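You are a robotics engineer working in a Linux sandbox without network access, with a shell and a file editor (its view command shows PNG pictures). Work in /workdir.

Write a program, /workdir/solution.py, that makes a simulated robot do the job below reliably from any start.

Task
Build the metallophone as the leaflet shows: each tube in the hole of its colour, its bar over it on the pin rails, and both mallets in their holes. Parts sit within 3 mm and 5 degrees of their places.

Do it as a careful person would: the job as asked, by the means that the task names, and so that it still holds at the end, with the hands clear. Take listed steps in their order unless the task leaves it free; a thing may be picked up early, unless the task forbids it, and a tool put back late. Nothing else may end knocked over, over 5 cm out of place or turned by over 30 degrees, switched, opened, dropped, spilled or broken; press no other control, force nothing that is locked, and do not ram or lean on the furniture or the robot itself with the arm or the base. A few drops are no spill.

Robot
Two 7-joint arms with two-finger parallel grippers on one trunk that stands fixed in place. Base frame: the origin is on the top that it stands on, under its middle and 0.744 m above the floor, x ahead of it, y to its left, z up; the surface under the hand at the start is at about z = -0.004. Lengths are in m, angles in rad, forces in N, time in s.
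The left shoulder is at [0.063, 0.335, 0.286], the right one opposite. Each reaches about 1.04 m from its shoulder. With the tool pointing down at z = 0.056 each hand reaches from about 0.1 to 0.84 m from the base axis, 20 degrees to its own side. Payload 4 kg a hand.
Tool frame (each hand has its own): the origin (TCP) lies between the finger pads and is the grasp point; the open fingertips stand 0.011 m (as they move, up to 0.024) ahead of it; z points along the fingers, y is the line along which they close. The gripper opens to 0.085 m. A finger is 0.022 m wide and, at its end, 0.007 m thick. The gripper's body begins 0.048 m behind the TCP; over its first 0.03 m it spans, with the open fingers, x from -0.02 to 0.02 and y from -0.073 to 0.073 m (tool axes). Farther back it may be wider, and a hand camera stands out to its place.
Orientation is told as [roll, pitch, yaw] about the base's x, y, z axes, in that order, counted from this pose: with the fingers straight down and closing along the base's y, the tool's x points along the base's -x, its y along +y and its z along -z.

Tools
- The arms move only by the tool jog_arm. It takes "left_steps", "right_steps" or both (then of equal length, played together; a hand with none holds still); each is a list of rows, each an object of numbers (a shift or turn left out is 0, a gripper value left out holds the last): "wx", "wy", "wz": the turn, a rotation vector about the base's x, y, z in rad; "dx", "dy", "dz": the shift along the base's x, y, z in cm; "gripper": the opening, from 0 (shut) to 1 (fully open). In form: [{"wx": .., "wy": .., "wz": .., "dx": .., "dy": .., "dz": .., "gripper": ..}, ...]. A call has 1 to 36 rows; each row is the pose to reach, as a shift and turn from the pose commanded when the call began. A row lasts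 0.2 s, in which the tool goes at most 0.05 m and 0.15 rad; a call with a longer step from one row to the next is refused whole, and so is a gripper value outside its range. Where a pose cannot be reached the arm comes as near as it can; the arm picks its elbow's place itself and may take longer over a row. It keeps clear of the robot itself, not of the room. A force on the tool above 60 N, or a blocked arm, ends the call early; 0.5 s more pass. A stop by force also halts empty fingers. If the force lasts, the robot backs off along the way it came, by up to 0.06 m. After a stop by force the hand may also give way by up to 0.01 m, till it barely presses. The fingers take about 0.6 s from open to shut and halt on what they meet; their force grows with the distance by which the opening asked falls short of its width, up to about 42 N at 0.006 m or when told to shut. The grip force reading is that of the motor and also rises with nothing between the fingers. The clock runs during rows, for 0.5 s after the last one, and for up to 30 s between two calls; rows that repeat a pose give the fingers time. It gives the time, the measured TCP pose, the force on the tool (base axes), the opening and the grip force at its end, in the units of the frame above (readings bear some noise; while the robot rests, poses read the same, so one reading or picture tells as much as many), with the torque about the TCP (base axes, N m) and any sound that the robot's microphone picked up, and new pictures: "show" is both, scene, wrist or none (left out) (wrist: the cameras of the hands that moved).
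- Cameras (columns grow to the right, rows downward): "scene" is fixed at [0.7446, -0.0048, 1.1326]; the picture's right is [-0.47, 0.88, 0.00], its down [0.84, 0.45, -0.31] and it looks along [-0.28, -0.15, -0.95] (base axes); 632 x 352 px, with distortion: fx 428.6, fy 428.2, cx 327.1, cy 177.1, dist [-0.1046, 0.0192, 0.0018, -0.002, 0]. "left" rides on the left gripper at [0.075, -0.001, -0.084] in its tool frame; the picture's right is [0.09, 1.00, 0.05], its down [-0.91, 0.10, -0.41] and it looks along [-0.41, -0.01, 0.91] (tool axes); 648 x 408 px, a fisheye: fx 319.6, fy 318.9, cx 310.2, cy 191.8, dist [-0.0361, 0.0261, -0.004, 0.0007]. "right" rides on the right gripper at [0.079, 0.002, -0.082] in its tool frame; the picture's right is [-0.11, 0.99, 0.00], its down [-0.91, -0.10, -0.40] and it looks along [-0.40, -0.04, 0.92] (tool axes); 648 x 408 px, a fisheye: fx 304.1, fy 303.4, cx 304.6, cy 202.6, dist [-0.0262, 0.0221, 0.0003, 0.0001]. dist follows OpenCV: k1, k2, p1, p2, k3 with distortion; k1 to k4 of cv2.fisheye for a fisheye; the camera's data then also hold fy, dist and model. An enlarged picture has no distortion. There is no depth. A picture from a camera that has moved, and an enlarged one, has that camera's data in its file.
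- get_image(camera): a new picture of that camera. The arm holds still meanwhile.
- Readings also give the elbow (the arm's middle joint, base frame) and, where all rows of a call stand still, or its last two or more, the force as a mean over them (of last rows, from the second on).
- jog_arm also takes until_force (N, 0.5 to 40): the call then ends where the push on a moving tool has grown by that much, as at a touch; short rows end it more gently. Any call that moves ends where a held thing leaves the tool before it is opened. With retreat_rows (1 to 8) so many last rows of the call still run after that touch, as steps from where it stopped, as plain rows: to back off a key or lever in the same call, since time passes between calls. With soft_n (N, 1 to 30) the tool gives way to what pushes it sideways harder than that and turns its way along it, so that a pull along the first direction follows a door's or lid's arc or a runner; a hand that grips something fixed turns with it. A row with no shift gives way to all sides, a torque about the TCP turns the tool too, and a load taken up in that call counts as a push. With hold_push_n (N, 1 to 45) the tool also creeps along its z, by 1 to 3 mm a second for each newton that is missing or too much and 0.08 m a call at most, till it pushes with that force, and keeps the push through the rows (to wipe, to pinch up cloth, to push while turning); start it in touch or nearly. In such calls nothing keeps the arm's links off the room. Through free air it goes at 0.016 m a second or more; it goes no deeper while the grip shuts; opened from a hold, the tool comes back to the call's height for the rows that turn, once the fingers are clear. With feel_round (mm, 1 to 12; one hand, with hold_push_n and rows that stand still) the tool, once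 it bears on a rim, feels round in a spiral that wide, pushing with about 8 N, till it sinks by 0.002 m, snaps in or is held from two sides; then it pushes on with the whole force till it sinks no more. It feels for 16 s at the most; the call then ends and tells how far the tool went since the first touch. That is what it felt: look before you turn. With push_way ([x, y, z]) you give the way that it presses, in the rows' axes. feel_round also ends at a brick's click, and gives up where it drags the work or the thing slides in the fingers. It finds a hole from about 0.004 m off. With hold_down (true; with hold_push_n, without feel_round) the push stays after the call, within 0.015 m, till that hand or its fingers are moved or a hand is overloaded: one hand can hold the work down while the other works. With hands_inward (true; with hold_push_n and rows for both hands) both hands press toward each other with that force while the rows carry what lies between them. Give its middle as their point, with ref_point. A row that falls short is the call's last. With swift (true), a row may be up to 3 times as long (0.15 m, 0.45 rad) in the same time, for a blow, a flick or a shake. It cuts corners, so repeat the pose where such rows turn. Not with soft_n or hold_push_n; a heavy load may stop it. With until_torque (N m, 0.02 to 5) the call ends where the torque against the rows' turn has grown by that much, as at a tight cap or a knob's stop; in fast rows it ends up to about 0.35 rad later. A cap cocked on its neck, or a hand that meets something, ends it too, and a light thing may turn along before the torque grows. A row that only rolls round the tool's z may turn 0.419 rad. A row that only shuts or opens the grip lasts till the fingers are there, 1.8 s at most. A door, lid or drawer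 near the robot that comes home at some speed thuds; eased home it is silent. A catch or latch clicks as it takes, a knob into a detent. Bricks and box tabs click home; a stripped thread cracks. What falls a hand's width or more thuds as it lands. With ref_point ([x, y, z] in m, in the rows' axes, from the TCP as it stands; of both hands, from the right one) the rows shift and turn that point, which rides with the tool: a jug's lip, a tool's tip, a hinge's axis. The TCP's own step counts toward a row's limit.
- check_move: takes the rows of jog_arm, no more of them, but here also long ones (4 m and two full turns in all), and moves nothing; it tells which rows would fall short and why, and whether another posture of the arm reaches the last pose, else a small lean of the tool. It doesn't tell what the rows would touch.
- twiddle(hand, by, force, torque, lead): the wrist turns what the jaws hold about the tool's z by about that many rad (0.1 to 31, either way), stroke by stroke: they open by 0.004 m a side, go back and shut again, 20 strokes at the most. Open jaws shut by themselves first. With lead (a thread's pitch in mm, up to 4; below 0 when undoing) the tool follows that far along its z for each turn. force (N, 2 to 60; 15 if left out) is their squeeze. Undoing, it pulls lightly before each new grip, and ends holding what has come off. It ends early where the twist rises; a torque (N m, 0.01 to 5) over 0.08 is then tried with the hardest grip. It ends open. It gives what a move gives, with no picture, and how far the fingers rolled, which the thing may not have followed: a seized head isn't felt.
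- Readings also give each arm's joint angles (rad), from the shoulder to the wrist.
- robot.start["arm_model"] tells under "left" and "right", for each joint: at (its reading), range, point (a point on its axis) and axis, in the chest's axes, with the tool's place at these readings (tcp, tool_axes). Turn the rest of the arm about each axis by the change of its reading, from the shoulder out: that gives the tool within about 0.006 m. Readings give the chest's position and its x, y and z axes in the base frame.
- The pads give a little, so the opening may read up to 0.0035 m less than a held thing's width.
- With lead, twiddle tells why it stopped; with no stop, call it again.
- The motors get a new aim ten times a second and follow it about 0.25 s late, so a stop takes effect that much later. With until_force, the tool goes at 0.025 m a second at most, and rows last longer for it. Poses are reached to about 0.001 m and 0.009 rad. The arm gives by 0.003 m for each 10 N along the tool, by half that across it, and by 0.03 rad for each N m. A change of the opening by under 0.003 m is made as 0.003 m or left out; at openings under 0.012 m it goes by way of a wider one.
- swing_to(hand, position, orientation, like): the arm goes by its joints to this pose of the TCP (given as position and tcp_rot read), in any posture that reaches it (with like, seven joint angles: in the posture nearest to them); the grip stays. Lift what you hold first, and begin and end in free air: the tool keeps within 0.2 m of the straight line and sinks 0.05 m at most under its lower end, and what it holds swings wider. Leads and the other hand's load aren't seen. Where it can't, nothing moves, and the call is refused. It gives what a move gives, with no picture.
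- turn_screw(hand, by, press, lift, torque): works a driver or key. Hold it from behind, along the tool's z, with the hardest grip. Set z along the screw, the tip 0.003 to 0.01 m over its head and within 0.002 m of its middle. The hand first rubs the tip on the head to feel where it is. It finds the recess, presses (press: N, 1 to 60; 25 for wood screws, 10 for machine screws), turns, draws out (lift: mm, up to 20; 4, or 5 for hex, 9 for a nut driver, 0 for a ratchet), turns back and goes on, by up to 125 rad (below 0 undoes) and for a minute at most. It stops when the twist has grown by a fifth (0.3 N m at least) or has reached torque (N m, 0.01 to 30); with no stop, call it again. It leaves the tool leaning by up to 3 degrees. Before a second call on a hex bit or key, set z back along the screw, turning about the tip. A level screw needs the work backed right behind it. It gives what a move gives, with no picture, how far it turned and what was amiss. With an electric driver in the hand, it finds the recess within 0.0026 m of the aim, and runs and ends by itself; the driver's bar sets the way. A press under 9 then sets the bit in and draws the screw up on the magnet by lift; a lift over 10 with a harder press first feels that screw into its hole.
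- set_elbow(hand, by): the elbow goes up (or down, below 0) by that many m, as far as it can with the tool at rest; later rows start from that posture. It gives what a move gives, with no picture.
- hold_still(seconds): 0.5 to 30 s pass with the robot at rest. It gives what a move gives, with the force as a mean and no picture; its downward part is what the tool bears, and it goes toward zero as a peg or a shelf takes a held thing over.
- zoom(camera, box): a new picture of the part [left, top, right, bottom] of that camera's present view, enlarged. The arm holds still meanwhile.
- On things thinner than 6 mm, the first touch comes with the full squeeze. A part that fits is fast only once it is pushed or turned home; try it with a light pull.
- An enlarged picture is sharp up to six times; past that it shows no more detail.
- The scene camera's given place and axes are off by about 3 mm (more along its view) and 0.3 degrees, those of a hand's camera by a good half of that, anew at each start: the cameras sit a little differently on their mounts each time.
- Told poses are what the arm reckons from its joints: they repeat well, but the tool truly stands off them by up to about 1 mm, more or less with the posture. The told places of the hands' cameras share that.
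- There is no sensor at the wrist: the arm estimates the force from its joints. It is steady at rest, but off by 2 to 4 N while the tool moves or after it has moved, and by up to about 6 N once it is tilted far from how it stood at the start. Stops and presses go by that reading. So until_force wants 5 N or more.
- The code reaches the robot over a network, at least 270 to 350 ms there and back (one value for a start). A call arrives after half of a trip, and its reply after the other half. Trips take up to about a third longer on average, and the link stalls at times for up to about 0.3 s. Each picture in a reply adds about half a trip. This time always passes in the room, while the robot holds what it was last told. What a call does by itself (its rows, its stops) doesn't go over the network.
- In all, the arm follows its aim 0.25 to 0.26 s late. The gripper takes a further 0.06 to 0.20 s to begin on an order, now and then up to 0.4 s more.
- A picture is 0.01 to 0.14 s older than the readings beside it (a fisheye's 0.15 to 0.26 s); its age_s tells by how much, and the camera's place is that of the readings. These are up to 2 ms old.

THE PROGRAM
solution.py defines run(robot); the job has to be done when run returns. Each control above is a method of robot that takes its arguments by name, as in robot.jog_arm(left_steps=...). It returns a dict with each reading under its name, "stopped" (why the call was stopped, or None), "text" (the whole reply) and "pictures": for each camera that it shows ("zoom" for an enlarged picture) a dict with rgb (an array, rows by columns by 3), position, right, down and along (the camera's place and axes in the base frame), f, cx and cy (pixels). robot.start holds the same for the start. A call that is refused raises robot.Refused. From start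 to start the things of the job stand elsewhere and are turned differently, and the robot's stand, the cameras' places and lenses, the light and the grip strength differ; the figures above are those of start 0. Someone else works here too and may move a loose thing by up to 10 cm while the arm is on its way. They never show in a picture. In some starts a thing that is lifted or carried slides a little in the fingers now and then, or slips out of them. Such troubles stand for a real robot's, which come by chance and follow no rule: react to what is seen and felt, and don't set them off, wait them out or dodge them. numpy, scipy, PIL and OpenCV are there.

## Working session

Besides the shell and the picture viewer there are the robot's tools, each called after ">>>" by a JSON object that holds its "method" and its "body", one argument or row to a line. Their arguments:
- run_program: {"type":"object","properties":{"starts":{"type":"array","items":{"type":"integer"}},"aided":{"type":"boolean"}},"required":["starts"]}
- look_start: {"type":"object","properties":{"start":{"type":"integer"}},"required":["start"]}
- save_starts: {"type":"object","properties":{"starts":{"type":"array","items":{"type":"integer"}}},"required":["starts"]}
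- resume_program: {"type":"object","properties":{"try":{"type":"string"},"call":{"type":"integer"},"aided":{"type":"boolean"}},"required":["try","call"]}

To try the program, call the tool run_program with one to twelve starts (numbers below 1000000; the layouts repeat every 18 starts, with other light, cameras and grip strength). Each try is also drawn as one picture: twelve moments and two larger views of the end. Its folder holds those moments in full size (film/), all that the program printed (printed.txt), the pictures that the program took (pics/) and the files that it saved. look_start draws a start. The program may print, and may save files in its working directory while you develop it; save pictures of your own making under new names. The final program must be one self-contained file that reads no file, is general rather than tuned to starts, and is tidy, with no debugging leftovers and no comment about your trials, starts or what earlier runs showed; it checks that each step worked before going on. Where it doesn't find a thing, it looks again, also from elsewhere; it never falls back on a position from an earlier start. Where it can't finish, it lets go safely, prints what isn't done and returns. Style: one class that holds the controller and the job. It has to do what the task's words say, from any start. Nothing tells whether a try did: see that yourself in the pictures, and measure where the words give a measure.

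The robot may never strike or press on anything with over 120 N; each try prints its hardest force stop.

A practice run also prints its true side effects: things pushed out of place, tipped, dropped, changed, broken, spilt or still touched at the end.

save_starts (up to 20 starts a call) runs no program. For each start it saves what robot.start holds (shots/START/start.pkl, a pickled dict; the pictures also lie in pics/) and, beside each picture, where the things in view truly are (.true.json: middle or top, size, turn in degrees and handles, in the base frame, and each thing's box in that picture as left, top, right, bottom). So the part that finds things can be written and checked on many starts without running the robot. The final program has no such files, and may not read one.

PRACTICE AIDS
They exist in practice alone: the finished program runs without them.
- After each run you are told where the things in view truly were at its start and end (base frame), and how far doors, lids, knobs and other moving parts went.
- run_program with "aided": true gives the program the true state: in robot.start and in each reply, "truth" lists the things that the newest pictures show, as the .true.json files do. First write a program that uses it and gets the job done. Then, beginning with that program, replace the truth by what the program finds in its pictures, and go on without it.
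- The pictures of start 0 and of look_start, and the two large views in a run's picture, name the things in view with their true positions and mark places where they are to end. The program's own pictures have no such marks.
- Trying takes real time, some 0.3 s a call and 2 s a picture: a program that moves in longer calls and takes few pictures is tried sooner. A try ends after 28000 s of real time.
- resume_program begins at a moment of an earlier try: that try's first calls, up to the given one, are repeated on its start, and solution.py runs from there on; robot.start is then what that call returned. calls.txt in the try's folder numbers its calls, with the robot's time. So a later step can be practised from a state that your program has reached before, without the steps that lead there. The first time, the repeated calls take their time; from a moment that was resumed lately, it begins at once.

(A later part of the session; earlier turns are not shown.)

```bash
cd /workdir && cp final_031.py solution.py && wc -l src/*.py && cat dev/mk.sh && cat dev/ed.py && cat src/f_arms.py
```

```text
    64 src/a_head.py
   167 src/b_geometry.py
   213 src/c_shapes.py
   186 src/d_vision.py
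   186 src/e_search.py
   293 src/f_arms.py
   341 src/g_survey.py
   149 src/h_plan.py
   351 src/i_work.py
     4 src/z_tail.py
  1954 total
#!/bin/bash
# mk.sh [final | drop "do,do" "drop,drop"]: put the sources together into solution.py
cd /workdir
if [ "$1" = final ]; then cat src/*.py | grep -v '#DEV' > solution.py
elif [ "$1" = drop ]; then (cat src/*.py dev/rec.py dev/drop.py; echo "_DO = '$2'.split(','); _DROP = '$3'.split(',')") > solution.py
else cat src/*.py dev/rec.py > solution.py; fi
cat src/*.py > dev/sol.py
python3 -m py_compile solution.py && wc -l solution.py
def sub(f,*pairs):
    s=open('/workdir/src/'+f).read()
    for a,b in zip(pairs[::2],pairs[1::2]):
        assert s.count(a)==1,(f,a,s.count(a))
        s=s.replace(a,b)
    open('/workdir/src/'+f,'w').write(s)
import re,glob
def redef(text,after=None):
    """replace (or add after another) each def in text"""
    ind=re.match(r'\n*( *)',text).group(1)
    for chunk in re.split(r'\n+(?=%sdef )'%ind,text.strip('\n')):
        name=re.match(r' *def (\w+)',chunk).group(1)
        def find(n):
            for f in sorted(glob.glob('/workdir/src/*.py')):
                s=open(f).read();m=re.search(r'^%sdef %s\(.*\n(?:\n*%s .*\n)+'%(ind,n,ind),s,re.M)
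                if m: return f,s,m
        r=find(name)
        if r: f,s,m=r; s=s[:m.start()]+chunk+'\n'+s[m.end():]
        else: f,s,m=find(after); s=s[:m.end()]+('\n' if ind else '\n\n')+chunk+'\n'+s[m.end():]
        open(f,'w').write(s); after=name
def undef(name,ind='    '):
    for f in glob.glob('/workdir/src/*.py'):
        s=open(f).read();open(f,'w').write(re.sub(r'^%sdef %s\(.*\n(?:\n*%s .*\n)+\n*'%(ind,name,ind),'',s,flags=re.M))
# ---------------------------------------------------------------- the controller and the job

class Mishap(Exception):
    """A step did not go as it should."""


def require(condition, trouble):
    if not condition:
        raise Mishap(trouble)


def other_than(hand):
    return HANDS[hand == "left"]


class MetallophoneBuilder:
    def __init__(self, robot):
        self.robot = robot
        self.readings = dict(robot.start)
        self.aim = {hand: self.tool(hand) for hand in HANDS}
        self.arms = {hand: self.measure_arm(hand) for hand in HANDS}
        lenses = [make_view(picture, name) for name, picture in robot.start["pictures"].items()]
        self.cameras = {lens.camera: Record(lens=lens, error=np.eye(4), balance=np.full(3, lens.gain, np.float32))
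                        for lens in lenses}
        for hand in HANDS:
            self.cameras[hand].mount = inv(self.tool(hand)) @ self.cameras[hand].lens.told
            self.arms[other_than(hand)].neighbour = self.parked_arm(hand)
        self.pole = [lathe([(0.03, 0.1), (0.03, 1.0)], (-0.004, 0))], np.eye(4)
        trunk = [lathe([(0.054, -0.01), (0.054, 0.05)]), block(0.085, 0.029, 0.05, 0.125, (-0.035, 0))]
        trunk += [lathe([(0.055, -0.01), (0.055, 0.33)], arm.shoulder[:2]) for arm in self.arms.values()]
        self.size, self.table = 1.0, 0.0
        self.frame = self.leaflet = self.work_area = None
        self.parts, self.ground, self.furniture = [], [], [(trunk, np.eye(4)), self.pole]
        self.held, self.unreached = None, []

    # ------------------------------------------------------------ the arms

    def ask(self, control, **arguments):
        """Use one of the robot's controls and keep its readings. Gives the reply, or None if it was refused."""
        try:
            reply = getattr(self.robot, control)(**arguments)
        except self.robot.Refused:
            return None
        self.readings.update(reply)
        return reply

    def measure_arm(self, hand):
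        model = self.robot.start["arm_model"][hand]
        joints = np.array(model["point"]) + self.readings["chest position"]
        return Record(shoulder=np.r_[joints[0, :2], joints[1, 2]], upper=norm(joints[3] - joints[1]),
                      fore=norm(joints[5] - joints[3]), wrist=norm(np.subtract(model["tcp"], model["point"][5])),
                      first_sense=np.sign(model["axis"][0][2]),
                      last_sense=-np.sign(np.dot(model["axis"][6], model["tool_axes"][2])))

    def tool(self, hand):
        return tool_pose(self.readings[hand + "_position"], self.readings[hand + "_tcp_rot"])

    def opening(self, hand):
        return self.readings[hand + "_gripper_width"]

    def posture(self, hand, tool):
        """The arm with its elbow up: how far it stretches, how its wrist bends, and its last joint's twist."""
        arm = self.arms[hand]
        wrist = tool[:3, 3] - arm.wrist * tool[:3, 2]
        stretch, out = norm(wrist - arm.shoulder), unit(wrist - arm.shoulder)
        ahead = min((stretch ** 2 + arm.upper ** 2 - arm.fore ** 2) / (2 * stretch), arm.upper)
        elbow = arm.shoulder + ahead * out + np.sqrt(arm.upper ** 2 - ahead ** 2) * unit(UP - out[2] * out)
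        x, y, z = unit(wrist - elbow) @ tool[:3, :3]
        return Record(stretch=stretch, elbow=elbow, wrist=wrist, bend=np.arccos(z), twist=np.arctan2(y, x))

    def arm_spheres(self, hand, elbow, wrist):
        centres = np.vstack([np.linspace(self.arms[hand].shoulder, elbow, 10), np.linspace(elbow, wrist, 8)])
        return np.c_[centres, np.full(len(centres), 0.048)]

    def twist(self, hand):
        return self.arms[hand].last_sense * self.readings[hand + "_joint angles"][6]

    def within_reach(self, hand, tool, spare=0.0):
        """The pose, shifted on the level as far as the arm's length and its wrist's bend need."""
        arm = self.arms[hand]
        out = tool[:3, 3] - arm.wrist * tool[:3, 2] - arm.shoulder
        level, height = out * [1, 1, 0], out[2]
        least, most = (side_of(bound, height) for bound in np.add(STRETCH, [spare, -spare]))
        slope = np.sin(BEND - np.arccos(tool[:3, 2] @ unit(level)) - 0.05)
        climb = arm.fore * min(slope, height / (arm.upper + arm.fore))
        most = min(most, side_of(arm.fore, climb) + side_of(arm.upper, height - climb))
        return nudge(tool, unit(level) * np.clip(norm(level), max(least, 0.17), most) - level)

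    def rows(self, hand, poses):
        """The poses as rows for the arm; their turns run on smoothly past half a turn."""
        rows, last = [], np.zeros(3)
        for pose in poses:
            shift, turn = gap(self.aim[hand], pose)
            last = min((turn, turn - 2 * np.pi * unit(turn)), key=lambda same: norm(same - last))
            rows.append(dict(zip(("dx", "dy", "dz", "wx", "wy", "wz"), np.r_[100 * shift, last].tolist())))
        return rows

    def move(self, hand, poses, opening=None, step=ROW_SHIFT, rest=0, **stops):
        """Go through the poses in straight lines and then stand for some rows. False if it was stopped."""
        path, last, may_touch = [], self.aim[hand], bool(stops) or not poses
        for pose in poses:
            shift, turn = gap(last, pose)
            count = int(max(norm(shift) / step, norm(turn) / ROW_TURN)) + 1
            path += [nudge(last, shift * share, turn * share) for share in np.arange(1, count + 1) / count]
            last = pose
        path += [last] * rest
        for first in range(0, len(path), ROWS_A_CALL):
            some = path[first:first + ROWS_A_CALL]
            rows = self.rows(hand, some)
            if opening is not None:
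                rows[0]["gripper"] = min(opening / FULL_OPENING, 1.0)
            reply = self.ask("jog_arm", **{hand + "_steps": rows}, **stops)
            shift, turn = gap(some[-1], self.tool(hand))
            if not reply or reply["stopped"] or norm(shift) > (0.007 if may_touch else 0.004) or norm(turn) > 0.03:
                self.aim[hand] = self.tool(hand)
                return False
            self.aim[hand] = some[-1] if may_touch else nudge(some[-1], shift / 4, turn / 4)
        return True

    def set_fingers(self, hand, opening):
        return self.move(hand, [], opening, rest=1)

    def raise_elbow(self, hand):
        """Keep the arm's links high above the things on the table."""
        wanted = self.posture(hand, self.tool(hand)).elbow - self.readings[hand + "_elbow"]
        if norm(wanted) > 0.07 and wanted[2] > 0.012:
            self.ask("set_elbow", hand=hand, by=min(float(wanted[2]), 0.4))

    def swing(self, hand, goal):
        """Go to a pose by the joints, into the posture in which all links lie in one upright plane."""
        arm, posture = self.arms[hand], self.posture(hand, goal)
        out = unit((posture.wrist - arm.shoulder) * [1, 1, 0])
        upper, fore = unit(posture.elbow - arm.shoulder), unit(posture.wrist - posture.elbow)
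        joints = np.array([arm.first_sense * bearing(out), np.arcsin(upper @ out), 0, np.arccos(upper @ fore), 0,
                           posture.bend, arm.last_sense * posture.twist])
        if abs(joints - self.readings[hand + "_joint angles"]).max() > 0.4:
            self.ask("swing_to", hand=hand, position=goal[:3, 3].tolist(), orientation=tool_angles(goal).tolist(),
                     like=joints.tolist())
            self.aim[hand] = self.tool(hand)

    def parking_pose(self, hand):
        """High up at the arm's own side, out of the other arm's way."""
        shoulder = self.arms[hand].shoulder
        aside = 0.55 * np.sign(shoulder[1])
        spot = shoulder * [1, 1, 0] + [BERTH * np.cos(aside), BERTH * np.sin(aside), OVERHEAD + 0.04]
        return tool_pose(spot, (0, 0, aside + np.pi + np.clip(self.twist(hand), -2.4, 2.4)))

    def parked_arm(self, hand):
        """The body that a parked arm is for the other one."""
        tool, shoulder = self.parking_pose(hand), self.arms[hand].shoulder
        elbow = self.posture(hand, tool).elbow + UP * 0.05
        upper = solid(np.vstack([circle(0.06, shoulder), circle(0.06, elbow)]))
        return [lathe([(0.06, 0), (0.06, shoulder[2])], shoulder[:2]), upper,
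                lathe([(0.1, tool[2, 3] - 0.02), (0.1, elbow[2])], tool[:2, 3])], np.eye(4)

    def bodies(self, *without, built=(True, False)):
        """The known things; built picks the frame with what sits on it, the others, or both."""
        things = [(self.frame, True), (self.leaflet, False), *((part, part.seated) for part in self.parts)]
        return [(thing.shape.solids, thing.pose) for thing, on_frame in things if on_frame in built
                and all(thing is not one for one in (None, *without)) and thing.pose is not None]

    def arm_room(self, hand, tools, without=None):
        """The free room round the arm's links at each pose of the tool."""
        postures = [self.posture(hand, tool) for tool in tools]
        links = np.array([self.arm_spheres(hand, posture.elbow, posture.wrist) for posture in postures])
        bodies = self.bodies(without) + [self.pole, self.arms[hand].neighbour]
        return clearance(links[..., :3], links[..., 3], bodies).min(1)

    def room(self, hand, tools, opening, part=None, grip=None):
        """The free room round the arm, the hand and the part in its grip, at each pose."""
        load = carry(inv(grip), part.skin) if part else ()
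        bodies = self.bodies(part) + self.furniture + self.ground + [self.arms[hand].neighbour]
        return np.minimum(hand_room(tools, opening, bodies, load), self.arm_room(hand, tools, part))

    def sweep(self, hand, start, twist, goal):
        """Places on the level, and angles, that lead the tool round its shoulder. The wrist turns the free way.

        Close to the shoulder the tool mainly goes in or out, for a turn there would wind up the arm.
        """
        first, last = tool_angles(start), tool_angles(goal)
        outs = np.array([start, goal])[:, :2, 3] - self.arms[hand].shoulder[:2]
        radii, (begin, end) = norm(outs, axis=1), bearing(outs)
        spin = self.posture(hand, goal).twist - twist + end - begin
        last[2] += 2 * np.pi * round((first[2] + spin - last[2]) / (2 * np.pi))
        count = int(max((np.ptp(radii) + abs(end - begin) * 0.7) / 0.02, norm(last - first) / 0.065)) + 2
        angles = np.linspace(begin, end, count)
        berth = np.minimum(radii[0] + 0.5 * abs(angles - begin), radii[1] + 0.5 * abs(angles - end))
        radii = np.maximum(np.linspace(*radii, count), np.minimum(berth, BERTH))
        places = self.arms[hand].shoulder[:2] + np.c_[np.cos(angles), np.sin(angles)] * radii[:, None]
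        return list(zip(places, np.linspace(first, last, count)))

    def route(self, hand, start, twist, goal, opening, part=None, grip=None):
        """Poses that lead up, across and down to the goal, as low as is safe; None if there is no such way."""
        across, best = self.sweep(hand, start, twist, goal), None
        lowest = max(start[2, 3], goal[2, 3], 0 if self.ground else OVERHEAD)
        ends = self.room(hand, [start, goal], opening, part, grip)
        for height in np.arange(lowest, max(lowest, OVERHEAD) + 0.13, 0.03):
            climbs = [[nudge(end, UP * rise) for rise in np.arange(0, height - end[2, 3], 0.02)]
                      for end in (start, goal)]
            path = climbs[0] + [tool_pose((*at, height), angles) for at, angles in across] + climbs[1][::-1]
            path = [start, *(self.within_reach(hand, pose) for pose in path[1:-1]), goal]
            places = np.array(path)[:, :3, 3]
            wanted = np.min([np.full(len(path), 0.015), *(free - 0.002 + 0.05 * norm(places - at, axis=1)
                                                          for free, at in zip(ends, places[[0, -1]]))], 0)
            spare = (self.room(hand, path, opening, part, grip) - wanted).min()
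            if best is None or spare > best[0] + 0.001 or spare >= 0:
                best = spare, path
            if spare >= 0:
                break
        return best[1] if best[0] > -0.012 else None

    def reaches(self, hand, path):
        """Whether the robot, by its own word, can follow these poses."""
        some = path[::-(len(path) // ROWS_A_CALL + 1)][::-1]
        reply = self.ask("check_move", **{hand + "_steps": self.rows(hand, some)})
        if reply and "every row is in reach" not in reply["text"]: print('   !! check', reply["text"][:400])#DEV
        return not reply or "every row is in reach" in reply["text"]

    def travel(self, hand, goal, opening=None, onward=()):
        """Take the hand, with what it holds, to a pose in free air from which it can reach some onward poses."""
        load = (self.held.part, self.held.grip) if self.held and self.held.hand == hand else ()
        path = self.route(hand, self.aim[hand], self.twist(hand), goal, opening or self.opening(hand), *load)
        if not path: print('   !! no route')#DEV
        path = path and thinned(path, ROW_SHIFT, ROW_TURN)
        if not (path and self.reaches(hand, [*path, *onward]) and self.move(hand, path, opening, rest=2)):
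            return False
        self.raise_elbow(hand)
        return True

    def park(self, hand):
        """Wait high up at the arm's own side, out of the other arm's way. Gives whether the hand got there."""
        goal = self.parking_pose(hand)
        spot = goal[:3, 3]
        if norm(self.tool(hand)[:3, 3] - spot) > 0.03:
            if not self.travel(hand, goal):
                self.move(hand, [self.within_reach(hand, nudge(self.aim[hand], UP * rise))
                                 for rise in np.linspace(0, spot[2] - self.aim[hand][2, 3], 10)])
            if self.tool(hand)[2, 3] > OVERHEAD:
                self.swing(hand, goal)
        return norm(self.tool(hand)[:3, 3] - spot) < 0.03

    # ------------------------------------------------------------ the cameras

    def camera_now(self, name):
        camera = self.cameras[name]
        told = self.tool(name) @ camera.mount if name in HANDS else camera.lens.told
        return Record(**{**vars(camera.lens), "pose": told @ camera.error})

    def look(self, name, points=None):
        """A new picture, enlarged on some points if any are given, with the robot masked out."""
        if points is None:
            picture = self.robot.get_image(camera=name)["pictures"][name]
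        else:
            lens = self.camera_now(name)
            limit = np.array(lens.mask.shape[::-1])
            pixels = project(lens, points)
            pixels = pixels[pixels[:, 0] > -999].clip(0, limit) if pixels.max() > -999 else limit[None] / 2
            low, high = (pixels.min(0) - 12).clip(0, limit - 40), (pixels.max(0) + 12).clip(40, limit)
            picture = self.robot.zoom(camera=name, box=[int(edge) for edge in (*low, *high)])["pictures"]["zoom"]
        view = self.corrected(make_view(picture, name))
        view.call = len(self.robot.log) - 1#DEV
        for hand in HANDS:
            tool, spheres = self.tool(hand), gripper_spheres(self.opening(hand))
            if hand == name:
                spheres = spheres[spheres[:, 2] > -0.09]
            spheres = np.c_[carry(tool, spheres[:, :3]), spheres[:, 3] * 1.25 + 0.0015]
            if hand != name:
                links = self.arm_spheres(hand, self.readings[hand + "_elbow"], self.posture(hand, tool).wrist)
                spheres = np.vstack([spheres, links]) + [0, 0, 0, 0.008]
            mask_out(view, spheres)
        return view

    def corrected(self, view):
        camera = self.cameras[view.camera]
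        view.pose, view.balance = view.told @ camera.error, camera.balance / view.gain
        return view

    def overview(self):
        for hand in HANDS:
            self.park(hand)
        return self.look("scene")

    def look_down_on(self, hand, target, twist, height=OVERHEAD, lean=0.0):
        """Take the hand's camera to where it sees the target from above, or as near as the arm comes."""
        out = target - self.arms[hand].shoulder
        tool = tool_pose(np.r_[target[:2], height], (0, -lean, np.arctan2(out[1], out[0]) + np.pi + twist))
        camera = tool @ self.cameras[hand].mount
        ray = camera[:3, :3] @ [0, -0.15, 1]
        tool[:3, 3] += target - camera[:3, 3] - ray * (target[2] - camera[2, 3]) / ray[2]
        tool[0, 3] = max(tool[0, 3], 0.2 + 0.3 * max(tool[0, 2], 0))
        self.park(other_than(hand))
        return self.travel(hand, self.within_reach(hand, tool, 0.025), FULL_OPENING)
```

```bash
cd /workdir && cat src/a_head.py src/g_survey.py
```

```text
"""Build the metallophone in the leaflet's order: tubes, pin rails, bars, mallets.

Every thing is a small model of convex solids. The same models serve to find it in pictures,
to measure it to a fraction of a millimetre, and to keep the hands clear of it.
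Lengths are in metres, angles in radians, and poses are 4 x 4 matrices.
"""
from functools import lru_cache
from heapq import heappop, heappush
from itertools import chain, islice, product
from types import SimpleNamespace as Record

import cv2
import numpy as np
from numpy.linalg import inv, norm
from scipy.ndimage import gaussian_filter1d
from scipy.optimize import least_squares, linear_sum_assignment
from scipy.spatial import ConvexHull
from scipy.spatial.transform import Rotation

HANDS = ("left", "right")
UP = np.array([0.0, 0.0, 1.0])
FINGERS_DOWN = np.diag([-1.0, 1.0, -1.0])
FULL_OPENING = 0.085
ROW_SHIFT, ROW_TURN, ROWS_A_CALL = 0.045, 0.14, 36
STRETCH = (0.262, 0.727)        # usable distances from shoulder to wrist
BEND = 2.0                      # usable bend of the wrist
STEEPEST_LEAN = 1.2             # of the tool from upright
BERTH = 0.39                    # distance that a travelling tool keeps from its shoulder
OVERHEAD = 0.36                 # a tool this high clears all that stands on the table
HOVER = 0.04                    # height over its grip from which a part is measured
TOUCH = 14.0                    # newtons at which a careful move stops
GIVE = 0.0003                   # how far the arm gives way to each newton
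EDGE_CONTRAST = 14.0            # grey levels of an edge that counts half
FAINT, SURE, CLEAR = 0.3, 0.45, 0.56        # evidence from which a sighting counts, is trusted, needs no second look
MOUNT_ERRORS = ([[0.005], [0.005]], [[0.002], [0.003]])     # shift and turn: fixed camera, hand's camera
LEVEL = np.diag([0.003, 0.003, 0.0005, 0.001, 0.001, 0.03])     # how a thing that rests level may be off
STEADY = np.diag([0.0015, 0.0015, 0.001, 0.002, 0.002, 0.005])
ASKEW = np.diag([0.003, 0.003, 0.003, 0.03, 0.03, 0.03])
IN_HAND = np.diag([0.003, 0.0015, 0.004, 0.02, 0.04, 0.02])
ABOUT_TIP = 0.0005 * np.array([[1, 0, 0, 0, 5.26, 0], [0, 1, 0, -5.26, 0, 0], [0, 0, 8, 0, 0, 0], *np.zeros((3, 6))])
SCATTER = np.random.default_rng(0).normal(size=(2000, 6)) * (0.3 + abs(np.linspace(-2, 2, 2000)))[:, None]
LEADS = np.array([[0, 0], [0, 0], [13, 0], [-13, 0], [0, 10], [0, -10], [26, 0], [-26, 0]]) * 1e-4   # aim of each try
CONCESSIONS = np.array([[0, 0], [0, 1], [0, 2], [0, 3], [0, 4], [6, 3], [-6, 3]]) * 1e-3   # of a grasp: aside, back
CELL = 0.002                    # grid on which things are searched for

# The kit at its nominal size, from the lowest note to the highest; its true size is measured.
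COLOURS = {"red": (160, 62, 56), "orange": (190, 105, 58), "yellow": (192, 155, 58), "green": (82, 125, 76),
           "teal": (75, 125, 128), "blue": (68, 83, 145), "purple": (115, 80, 140), "pink": (190, 122, 143)}
LETTERS = "CDEFGABC"
PARTS_A_STEP = (8, 2, 4, 4, 2)  # of the leaflet: tubes, rails, low bars, high bars, mallets
FELT, RUBBER = (105, 42, 45), (47, 43, 44)
TUBE_LENGTHS = 0.082 * 2 ** (-np.array([0, 2, 4, 5, 7, 9, 11, 12]) / 12)
HOLE_PITCH = 0.037
HOLES_X = (np.arange(8) - 3.5) * HOLE_PITCH
DOWELS = np.array([[-0.156, 0.0497], [0.156, 0.03265]])
PINS_Y = np.interp(HOLES_X, *DOWELS.T)
MALLET_HOLE = (0.1733, 0.06215)
FRAME_HEIGHT, FOOT_HEIGHT, DOWEL_HEIGHT, COLLAR_HEIGHT = 0.1004, 0.0138, 0.0139, 0.0102
RAIL_HEIGHT, FELT_HEIGHT, PIN_HEIGHT = 0.0165, 0.002, 0.0143
BAR_WIDTH, BAR_HEIGHT, RACK_HEIGHT, RACK_FLOOR = 0.028, 0.0061, 0.012, 0.0043
BACKGROUNDS = np.array([[0.13, 0.02, 0.025], [0.09, -0.02, 0.025], [0.06, 0.022, 0.025], [0.17, 0, 0]])   # plain spots
HEAD_RADII, SHAFT_LENGTH, SHAFT_TAPER, STAND_FLOOR = (0.0122, 0.0141), 0.19, 0.0035, 0.0057


    # ------------------------------------------------------------ finding the things

    @staticmethod
    def ring_colours(views, shape, pose):
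        colours = np.hstack([colours_at(view, shape, pose).reshape(8, -1, 3) for view in views])
        return np.ma.median(np.ma.masked_invalid(colours), 1).filled(0)

    def frame_in(self, view):
        """Search one picture for the frame. Gives the score, pose and size of the best match."""
        best = (-1, None, None)
        for size in (0.94, 0.98, 1.02, 1.06):
            shape = frame_shape(size)
            rings = Record(**{**vars(shape), "drawn": []})
            rows = search([view], rings, (place((0.45, 0, 0)), 0.35, 0.5), [FRAME_HEIGHT * size - 0.005],
                          yaws=np.arange(0, np.pi, 0.04), count=2)
            for (_, row), holes_off, flip in product(rows, range(-2, 3), (0, np.pi)):
                pose = row @ place((holes_off * HOLE_PITCH * size, 0, 0), (0, 0, flip))
                score, pose = best_of([view], shape, pose, slides(0.003, 0.0015, 0.02, 0.01), slack=0.002)
                seen = self.ring_colours([view], shape, pose)
                score = (score + np.mean([likeness(*pair) for pair in zip(seen, COLOURS.values())])) / 2
                if score > best[0]:
                    best = (score, pose, size)
        return best

    def find_frame(self):
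        """Look for the frame with a hand's camera: where the fixed camera suggests, then elsewhere."""
        suggested = self.frame_in(self.overview())[1][:3, 3]
        for spot in (suggested, *lattice([0.45], [-0.15, 0.15, -0.4, 0.4], [FRAME_HEIGHT])):
            hand = self.hands_near(spot)[0]
            self.look_down_on(hand, spot, np.clip(self.twist(hand), -2.3, 2.3))
            score, pose, size = self.frame_in(self.look(hand))
            print('frame',hand,score,pose[:3,3],size)#DEV
            if score > 0.42:
                self.size, self.frame = size, Record(shape=frame_shape(size), pose=pose)
                return True
        return False

    def shift_frame(self, pose):
        for part in self.parts:
            if part.seated:
                part.pose = pose @ inv(self.frame.pose) @ part.pose
        self.frame.pose = pose

    def level_frame(self):
        """The frame's pose without the small errors of height and tilt that the last picture left in it."""
        pose = self.frame.pose
        return place((*pose[:2, 3], self.table + FRAME_HEIGHT * self.size), UP * bearing(pose[:3, 0]))

    def assembly(self, parts):
        """The frame, the rim of its top face and some of the parts that sit on it, as one shape."""
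        shape = self.frame.shape
        seated = [solid(carry(part.seat, one.points)) for part in parts for one in part.shape.drawn]
        return make_shape(1, shape.drawn + seated, shape.marks + [shape.drawn[0].points[4:]])

    def follow_frame(self, views):
        """Find the frame, with what sits on it, after it may have been moved."""
        whole = self.assembly([part for part in self.parts if part.seated and part.kind != "mallet"])
        guesses = [old := self.level_frame()]
        for rise in (0, 0.015):
            (_, pose), = search(views, whole, (old, 0.14, 0.14), [old[2, 3] + rise], yaws=spread(0.7, 0.02), count=1)
            guesses.append(best_of(views, whole, nudge(pose, -UP * rise), slides(0.012, 0.002, 0.02, 0.01),
                                   slack=0.002, spacing=0.008)[1])
        poses = [fit(views, whole, guess, LEVEL, reach=0.003, spacing=0.003) for guess in guesses]
        score, pose = max(((agreement(views, whole, [pose])[0], pose) for pose in poses), key=first_item)
        self.note('!! follow', score, gap(old, pose))#DEV
        if score > 0.3:
            self.shift_frame(pose)

    def hands_near(self, spot):
        return sorted(HANDS, key=lambda hand: norm(self.arms[hand].shoulder - spot))

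    def fly_over(self, closely=False):
        """Pictures of the whole table from both hands and the fixed camera, and enlarged ones of the frame."""
        wide, close = [], []
        middle = self.frame.pose[:3, 3]
        ends = carry(self.frame.pose, np.array([[0.33, 0, -0.08], [-0.33, 0, -0.08]]))
        corners = carry(self.frame.pose, self.frame.shape.drawn[0].points)
        for hand in self.hands_near(middle):
            end, way = ends[np.argmax(ends[:, 1] * self.arms[hand].shoulder[1])], np.sign(self.twist(hand))
            for target, twist, lean in ((end, 2.3, 0), (middle, 2.3, 0.4), (middle, 0.8, -0.3), (end, -0.6, 0),
                                        (middle, -0.8, 0), (middle, -2.3, 0)):
                self.look_down_on(hand, target, way * twist, lean=lean)
                wide.append(self.look(hand))
                if closely:
                    close.append(self.look(hand, corners))
        wide.append(self.overview())
        return wide, close + [self.look("scene", corners)] if closely else []

    def calibrate(self, views):
        """Work out the frame's pose and size, and how the cameras truly sit, from views of the frame."""
        shape, rough = self.frame.shape, self.frame.pose
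        spots = lattice(HOLES_X, [-0.05, 0.05], [0]) * self.size
        sightings = []
        for view in map(self.corrected, views):
            _, pose = best_of([view], shape, rough, slides(0.014, 0.002, 0.01, 0.01, 0.012), slack=0.002, spacing=0.008)
            pose = fit([view], shape, pose, np.diag([0.005] * 3 + [0.004, 0.004, 0.02]), reach=0.0025)
            print(view.camera,agreement([view], shape, [pose]),pose[:3,3]-rough[:3,3])#DEV
            if agreement([view], shape, [pose])[0] > 0.4:
                shown = in_sight(view, carry(pose, spots))
                sightings.append((view, spots[shown], carry(inv(view.pose) @ pose, spots[shown])))
            view.fields.clear()

        def unpacked(unknowns):
            errors = {name: place(*(six.reshape(2, 3) * MOUNT_ERRORS[name in HANDS]))
                      for name, six in zip(self.cameras, unknowns[5:].reshape(-1, 6))}
            return nudge(rough, unknowns[:3] / 1000, UP * unknowns[3] / 1000), 1 + unknowns[4] / 1000, errors

        def misses(unknowns):
            pose, growth, errors = unpacked(unknowns)
            out = [unknowns[5:]]
            for view, points, seen in sightings:
                expected = carry(inv(view.told @ errors[view.camera]) @ pose, points * growth)
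                out.append((unit(expected) * norm(seen, axis=1)[:, None] - seen).ravel() / 0.0008)
            return np.concatenate(out)

        pose, growth, errors = unpacked(least_squares(misses, np.zeros(5 + 6 * len(self.cameras)), loss="soft_l1").x)
        self.size *= growth
        self.frame = Record(shape=frame_shape(self.size), pose=pose)
        self.table = pose[2, 3] - FRAME_HEIGHT * self.size
        for name, camera in self.cameras.items():
            camera.error = errors[name]
        return all(sum(view.camera == hand for view, _, _ in sightings) >= 3 for hand in HANDS)

    def balance_colours(self, views):
        """Take each camera's colour cast from the rings on the frame."""
        for name, camera in self.cameras.items():
            own = [self.corrected(view) for view in views if view.camera == name]
            seen = self.ring_colours(own, self.frame.shape, self.frame.pose)
            if seen.any(1).all():
                camera.balance *= np.mean(list(COLOURS.values()), 0) / seen.mean(0)
        for view in views:
            self.corrected(view)

    def find_leaflet(self, views):
        """The leaflet is the tallest thing to keep clear of. Any straight edge behind the frame may be its foot."""
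        edge = make_shape(1, [], [rectangle(0.2, 0.0005)], level=0.002)
        behind = (self.frame.pose @ place((0, 0.22, 0)), 0.7, 0.2)
        edges = search(views, edge, behind, [self.table], yaws=spread(0.6, 0.02), others=self.bodies(), count=16)
        along, tried = lattice(spread(0.12, 0.006), spread(0.004, 0.004), [0]), []
        for (_, foot), size in product(edges, 1 + spread(0.12, 0.02)):
            changes = np.pad(along @ foot[:3, :3].T, ((0, 0), (0, 3)))
            tried.append((*best_of(views, leaflet_shape(size), foot, changes, slack=0.003, spacing=0.03), size))
        best = 0.3
        for _, pose, size in sorted(tried, key=lambda one: -one[0])[:6]:
            shape = leaflet_shape(size)
            pose = fit(views, shape, pose, LEVEL, reach=0.006, spacing=0.01)
            score = agreement(views, shape, [pose], self.bodies(self.leaflet), 0.001, 0.01)[0]
            if score > best:
                best, self.leaflet = score, Record(shape=shape, pose=pose)
        if self.leaflet: print('leaflet',best,self.leaflet.shape.level/.13,(inv(self.frame.pose)@self.leaflet.pose)[:3,3],gap(self.frame.pose,self.leaflet.pose)[1])#DEV

    def evidence(self, views, part, pose, credit=0.0):
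        """How well the pictures show the part at a pose (0 to 1), by its edges and its colour, or else a credit."""
        others, alike, weight = self.bodies(part), credit, 1.0
        rivals = COLOURS.values() if part.colour in COLOURS.values() else [part.colour]
        for view in views:
            colours = colours_at(view, part.shape, pose, others)
            colours = colours[np.isfinite(colours[:, 0])]
            if len(colours):
                trust = len(colours) * sharpness(view, pose)
                own, *each = (likeness(np.median(colours, 0), colour) for colour in (part.colour, *rivals))
                alike, weight = alike + trust * own * own / max(each), weight + trust
        edges = completeness(views, part.shape, pose, 2 if part.round else 0, others)
        self.dbg=(round(edges,2),round(alike/weight,2))#DEV
        return np.cbrt(edges ** 2 * alike / weight)

    def sightings(self, views, part, rest, area, floors=(0,), count=4):
        """Poses, well apart, at which the part may rest in an area, on the table or so high over it.

        Of a fallen mallet only the head is searched for; its shaft is left pointing up.
        """
        shape, attitude, kept = part.shape, nudge(rest, -rest[:3, 3]), []
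        if part.kind == "mallet" and rest[2, 2] < 0.9:
            shape, attitude = shape.head, place(turn=(np.pi, 0, 0))
        upright, radius = abs(attitude[2, 2]) > 0.9, norm(carry(attitude, part.skin)[:, :2], axis=1).max()
        yaws = [0] if part.round and upright else np.arange(0, np.pi * (2 - upright), 0.005 / radius)
        for _, pose in search(views, shape, area, np.add(floors, self.table + rest[2, 3]), part.colour,
                              attitude, yaws, self.bodies(part), 3 * count):
            if all(norm(gap(pose, other)[0][:2]) > 0.015 for other in kept) and self.plausibility(part, pose) > 0.02:
                kept.append(pose)
        return kept[:count]

    def plausibility(self, part, pose):
        """From 1 down to 0 as the part would sink into the table or another thing, save into the frame's holes."""
        core = np.vstack([part.core, part.shape.solids[0].points])
        core, radii = carry(pose, core), -clearance(core, 0, [(part.shape.solids, np.eye(4))])
        frame, *others = [(solids[:1], at) for solids, at in self.bodies(part)] + self.ground[:1]
        holes = carry(self.frame.pose, np.mean(self.frame.shape.marks, 1))
        outside = norm(core[:, None, :2] - holes[:, :2], axis=2).min(1) > 0.013 * self.size
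        depth = min(*clearance(core, radii, others), *clearance(core, radii, [frame])[outside], 0)
        return 1 / (1 + (depth / 0.004) ** 6)

    def find_parts(self, views):
        """Share out what the pictures show among the laid-out parts, so that no two claim the same thing."""
        found, spots, claims = [], [], {}
        for row, part in enumerate(self.parts):
            for pose in self.sightings(views, part, part.laid_out, (self.frame.pose, 0.65, 0.35)):
                pose = fit(views, part.shape, pose, LEVEL, self.bodies(), 0.003, 0.002)
                found.append((self.evidence(views, part, pose), row, letter_upright(views, part, pose)))
        for score, row, pose in sorted(found, key=lambda one: -one[0]):
            core = carry(pose, self.parts[row].skin * 0.6)
            if score > FAINT and clearance(core, 0, self.bodies()).min() > 0:
                same = [spot for spot, body in enumerate(spots) if clearance(core, 0, [body]).min() < 0]
                claims.setdefault((row, same[0] if same else len(spots)), (score, pose))
                spots += [] if same else [(self.parts[row].shape.solids, pose)]
        scores = np.zeros((len(self.parts), len(spots)))
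        for cell, (score, _) in claims.items():
            scores[cell] = score
        self.scores=scores#DEV
        for cell in zip(*linear_sum_assignment(-scores ** 3)):
            if cell in claims:
                self.parts[cell[0]].score, self.parts[cell[0]].pose = claims[cell]
        print('   found', [round(float(p.score),2) for p in self.parts])#DEV

    def settle(self, views, part, guess):
        """The evidence and the pose of a part that lies anyhow, about as guessed or pointing another way.

        A bar's roll shows poorly, so it is taken to be none unless the pictures speak against that.
        """
        def detail(view):
            return sharpness(view, guess) * len(outline(view, part.shape, guess, others, 0.01)[0])

        def rated(pose):
            return self.evidence(views, part, pose) * self.plausibility(part, pose), pose

        middle, others = carry(guess, part.skin).mean(0), self.bodies(part)
        sharpest, guesses, found = sorted(views, key=detail, reverse=True), [guess], []
        if part.kind == "mallet" and guess[2, 2] < 0.7:
            guesses.append(follow_shaft(sharpest[:8], part.shape, guess[:3, 3], others))
        elif abs(guess[2, 2]) < 0.7:
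            guesses.append(place(middle, UP * np.pi) @ place(-middle) @ guess)
        for pose in guesses:
            _, pose = explore(sharpest[:5], part.shape, pose, in_axes(pose, part.unrest), others)
            sunk = self.table - carry(pose, part.shape.solids[0].points)[:, 2].min()
            if sunk > 0.002:
                pose = fit(sharpest[:5], part.shape, nudge(pose, UP * sunk), LEVEL, others)
            found.append(rated(pose))
        score, pose = max(found, key=first_item)
        if part.kind == "bar" and abs(pose[2, 1]) < 0.3:
            flat = pose @ place(turn=(-pose[2, 1], 0, 0))
            flat = fit(sharpest[:5], part.shape, flat, in_axes(flat, ASKEW * [1, 1, 1, 0.1, 1, 1]), others)
            score, pose = max((score - 0.012, pose), rated(flat), key=first_item)
        return score, letter_upright(views, part, pose)

    def relocate(self, views, part):
        """Search the pictures for a part that fell or was moved: first near its last place, at later tries all over."""
        frame, near = self.level_frame(), part.last_seen is not None and part.searches < 3
        table = (place((*part.last_seen[:2], 0)), 0.35, 0.35) if near else (frame, 0.8, 0.5)
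        levels = ((table, [0]), ((frame, 0.2, 0.1), FRAME_HEIGHT * self.size + np.arange(0, 0.04, 0.008)),
                  (table, [0.006, 0.012, 0.018, 0.025]))
        rounds = [(part.laid_out, table)] * (part.kind in ("bar", "mallet"))
        rounds += [(rest, *level) for level in levels for rest in part.rests]
        best = (FAINT, part.pose)
        for guesses in chain((self.sightings(views, part, *where) for where in rounds), [self.free_seats(part)]):
            for guess in guesses:
                score, pose = self.settle(views, part, guess)
                doubts = sum(norm(pose[:3, 3] - spot) < 0.008 for spot in part.doubted)
                print('   maybe %.2f' % score, [float(x) for x in self.dbg], doubts, pose[:3, 3].round(3), pose[2, 2].round(2))#DEV
                best = max(best, (score * 0.8 ** doubts, pose), key=first_item)
            if best[0] > CLEAR:
                break
        part.score, part.pose = best
        print('   found', part.name, round(part.score, 2), None if part.pose is None else (part.pose[:3, 3], part.pose[2, :3]))#DEV

    def look_around(self):
        """Look the whole table over again, and find what has been moved or is lost."""
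        views, _ = self.fly_over()
        for middle in lattice([-0.5, 0, 0.5], [-0.17, 0.1, 0.37], [-FRAME_HEIGHT]):
            views.append(self.look("scene", carry(self.frame.pose, rectangle(0.25, 0.135, middle))))
        self.keep('around', views)#DEV
        self.follow_frame(views)
        for part in sorted((part for part in self.parts if not part.seated), key=lambda part: part.pose is None):
            if part.pose is not None:
                if self.evidence(views, part, part.pose) > 0.85 * part.score:
                    continue
                part.last_seen = part.pose[:3, 3]
                score, pose = self.settle(views, part, part.pose)
                self.note('moved? ' + part.name, score, gap(part.pose, pose))#DEV
                if score > SURE:
                    part.score, part.pose, part.disturbed = score, pose, True
                    continue
            part.disturbed = True
            self.relocate(views, part)

    def close_ups(self, parts):
        """Enlarged pictures of some parts from three sides."""
        spots = np.vstack([carry(part.pose, part.skin) for part in parts])
        middle, views = spots.mean(0), []
        hand = self.hands_near(middle)[0]
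        for twist in np.array([2.0, 0.0, -2.0]) * np.sign(self.twist(hand)):
            self.look_down_on(hand, middle, twist)
            views.append(self.look(hand, np.vstack([spots, circle(0.08, middle)])))
        return views

    def examine(self, part):
        """Make sure from close by what a disturbed part is and how it lies; it may even have fallen into its seat."""
        views = self.close_ups([part])
        self.keep('examine ' + part.name, views); old = part.pose#DEV
        score, part.pose = self.settle(views, part, part.pose)
        self.note('examine', score, gap(old, part.pose)); self.show(views[-1], 'examine')#DEV
        self.confirm(part, score > SURE, "what was taken for it is something else")
        self.judge(views, part, SURE)

    @staticmethod
    def confirm(part, condition, trouble):
        """Unless the condition holds, the part is not as it was thought to be, and has to be looked for."""
        if not condition:
            part.last_seen, part.pose = part.pose[:3, 3], None
            part.doubted.append(part.last_seen)
            raise Mishap(trouble)

    def furnish(self):
        """The table, the racks under the bars, the block that holds the mallets, and the area that the kit takes up."""
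        found = [part for part in self.parts if part.pose is not None]
        bars = [part.pose for part in found if part.kind == "bar"]
        heads = [part.pose[:2, 3] for part in found if part.kind == "mallet"]
        rack = [block(0.07, 0.04, 0, RACK_FLOOR)]
        rack += [block(0.025, 0.04, 0, RACK_HEIGHT, (x, 0)) for x in (-0.046, 0.046)]
        self.ground = [([block(2, 2, -0.1, 0)], place(UP * self.table))]
        self.ground += [(rack, nudge(pose, UP * (self.table - pose[2, 3]))) for pose in bars]
        if heads:
            stand = place((*np.mean(heads, 0), self.table), UP * bearing(heads[-1] - heads[0]))
            self.furniture.append(([block(0.06, 0.031, 0, 0.042 * self.size)], stand))
        corners = np.vstack([carry(pose, solids[0].points) for solids, pose in self.bodies(self.leaflet)]) * [1, 1, 0]
        self.work_area = [solid(np.vstack([corners - UP, corners + UP]))], np.eye(4)

    def survey(self):
        """Find the frame, calibrate the cameras on it and find all other things. Gives whether that worked."""
        if not self.find_frame():
            return False
        wide, close = self.fly_over(closely=True)
        if not all(self.calibrate(close) for _ in range(2)):
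            return False
        del close
        self.balance_colours(wide)
        self.find_leaflet(wide)
        self.parts = make_parts(self.size)
        self.find_parts(wide)
        self.furnish()
        return True
```

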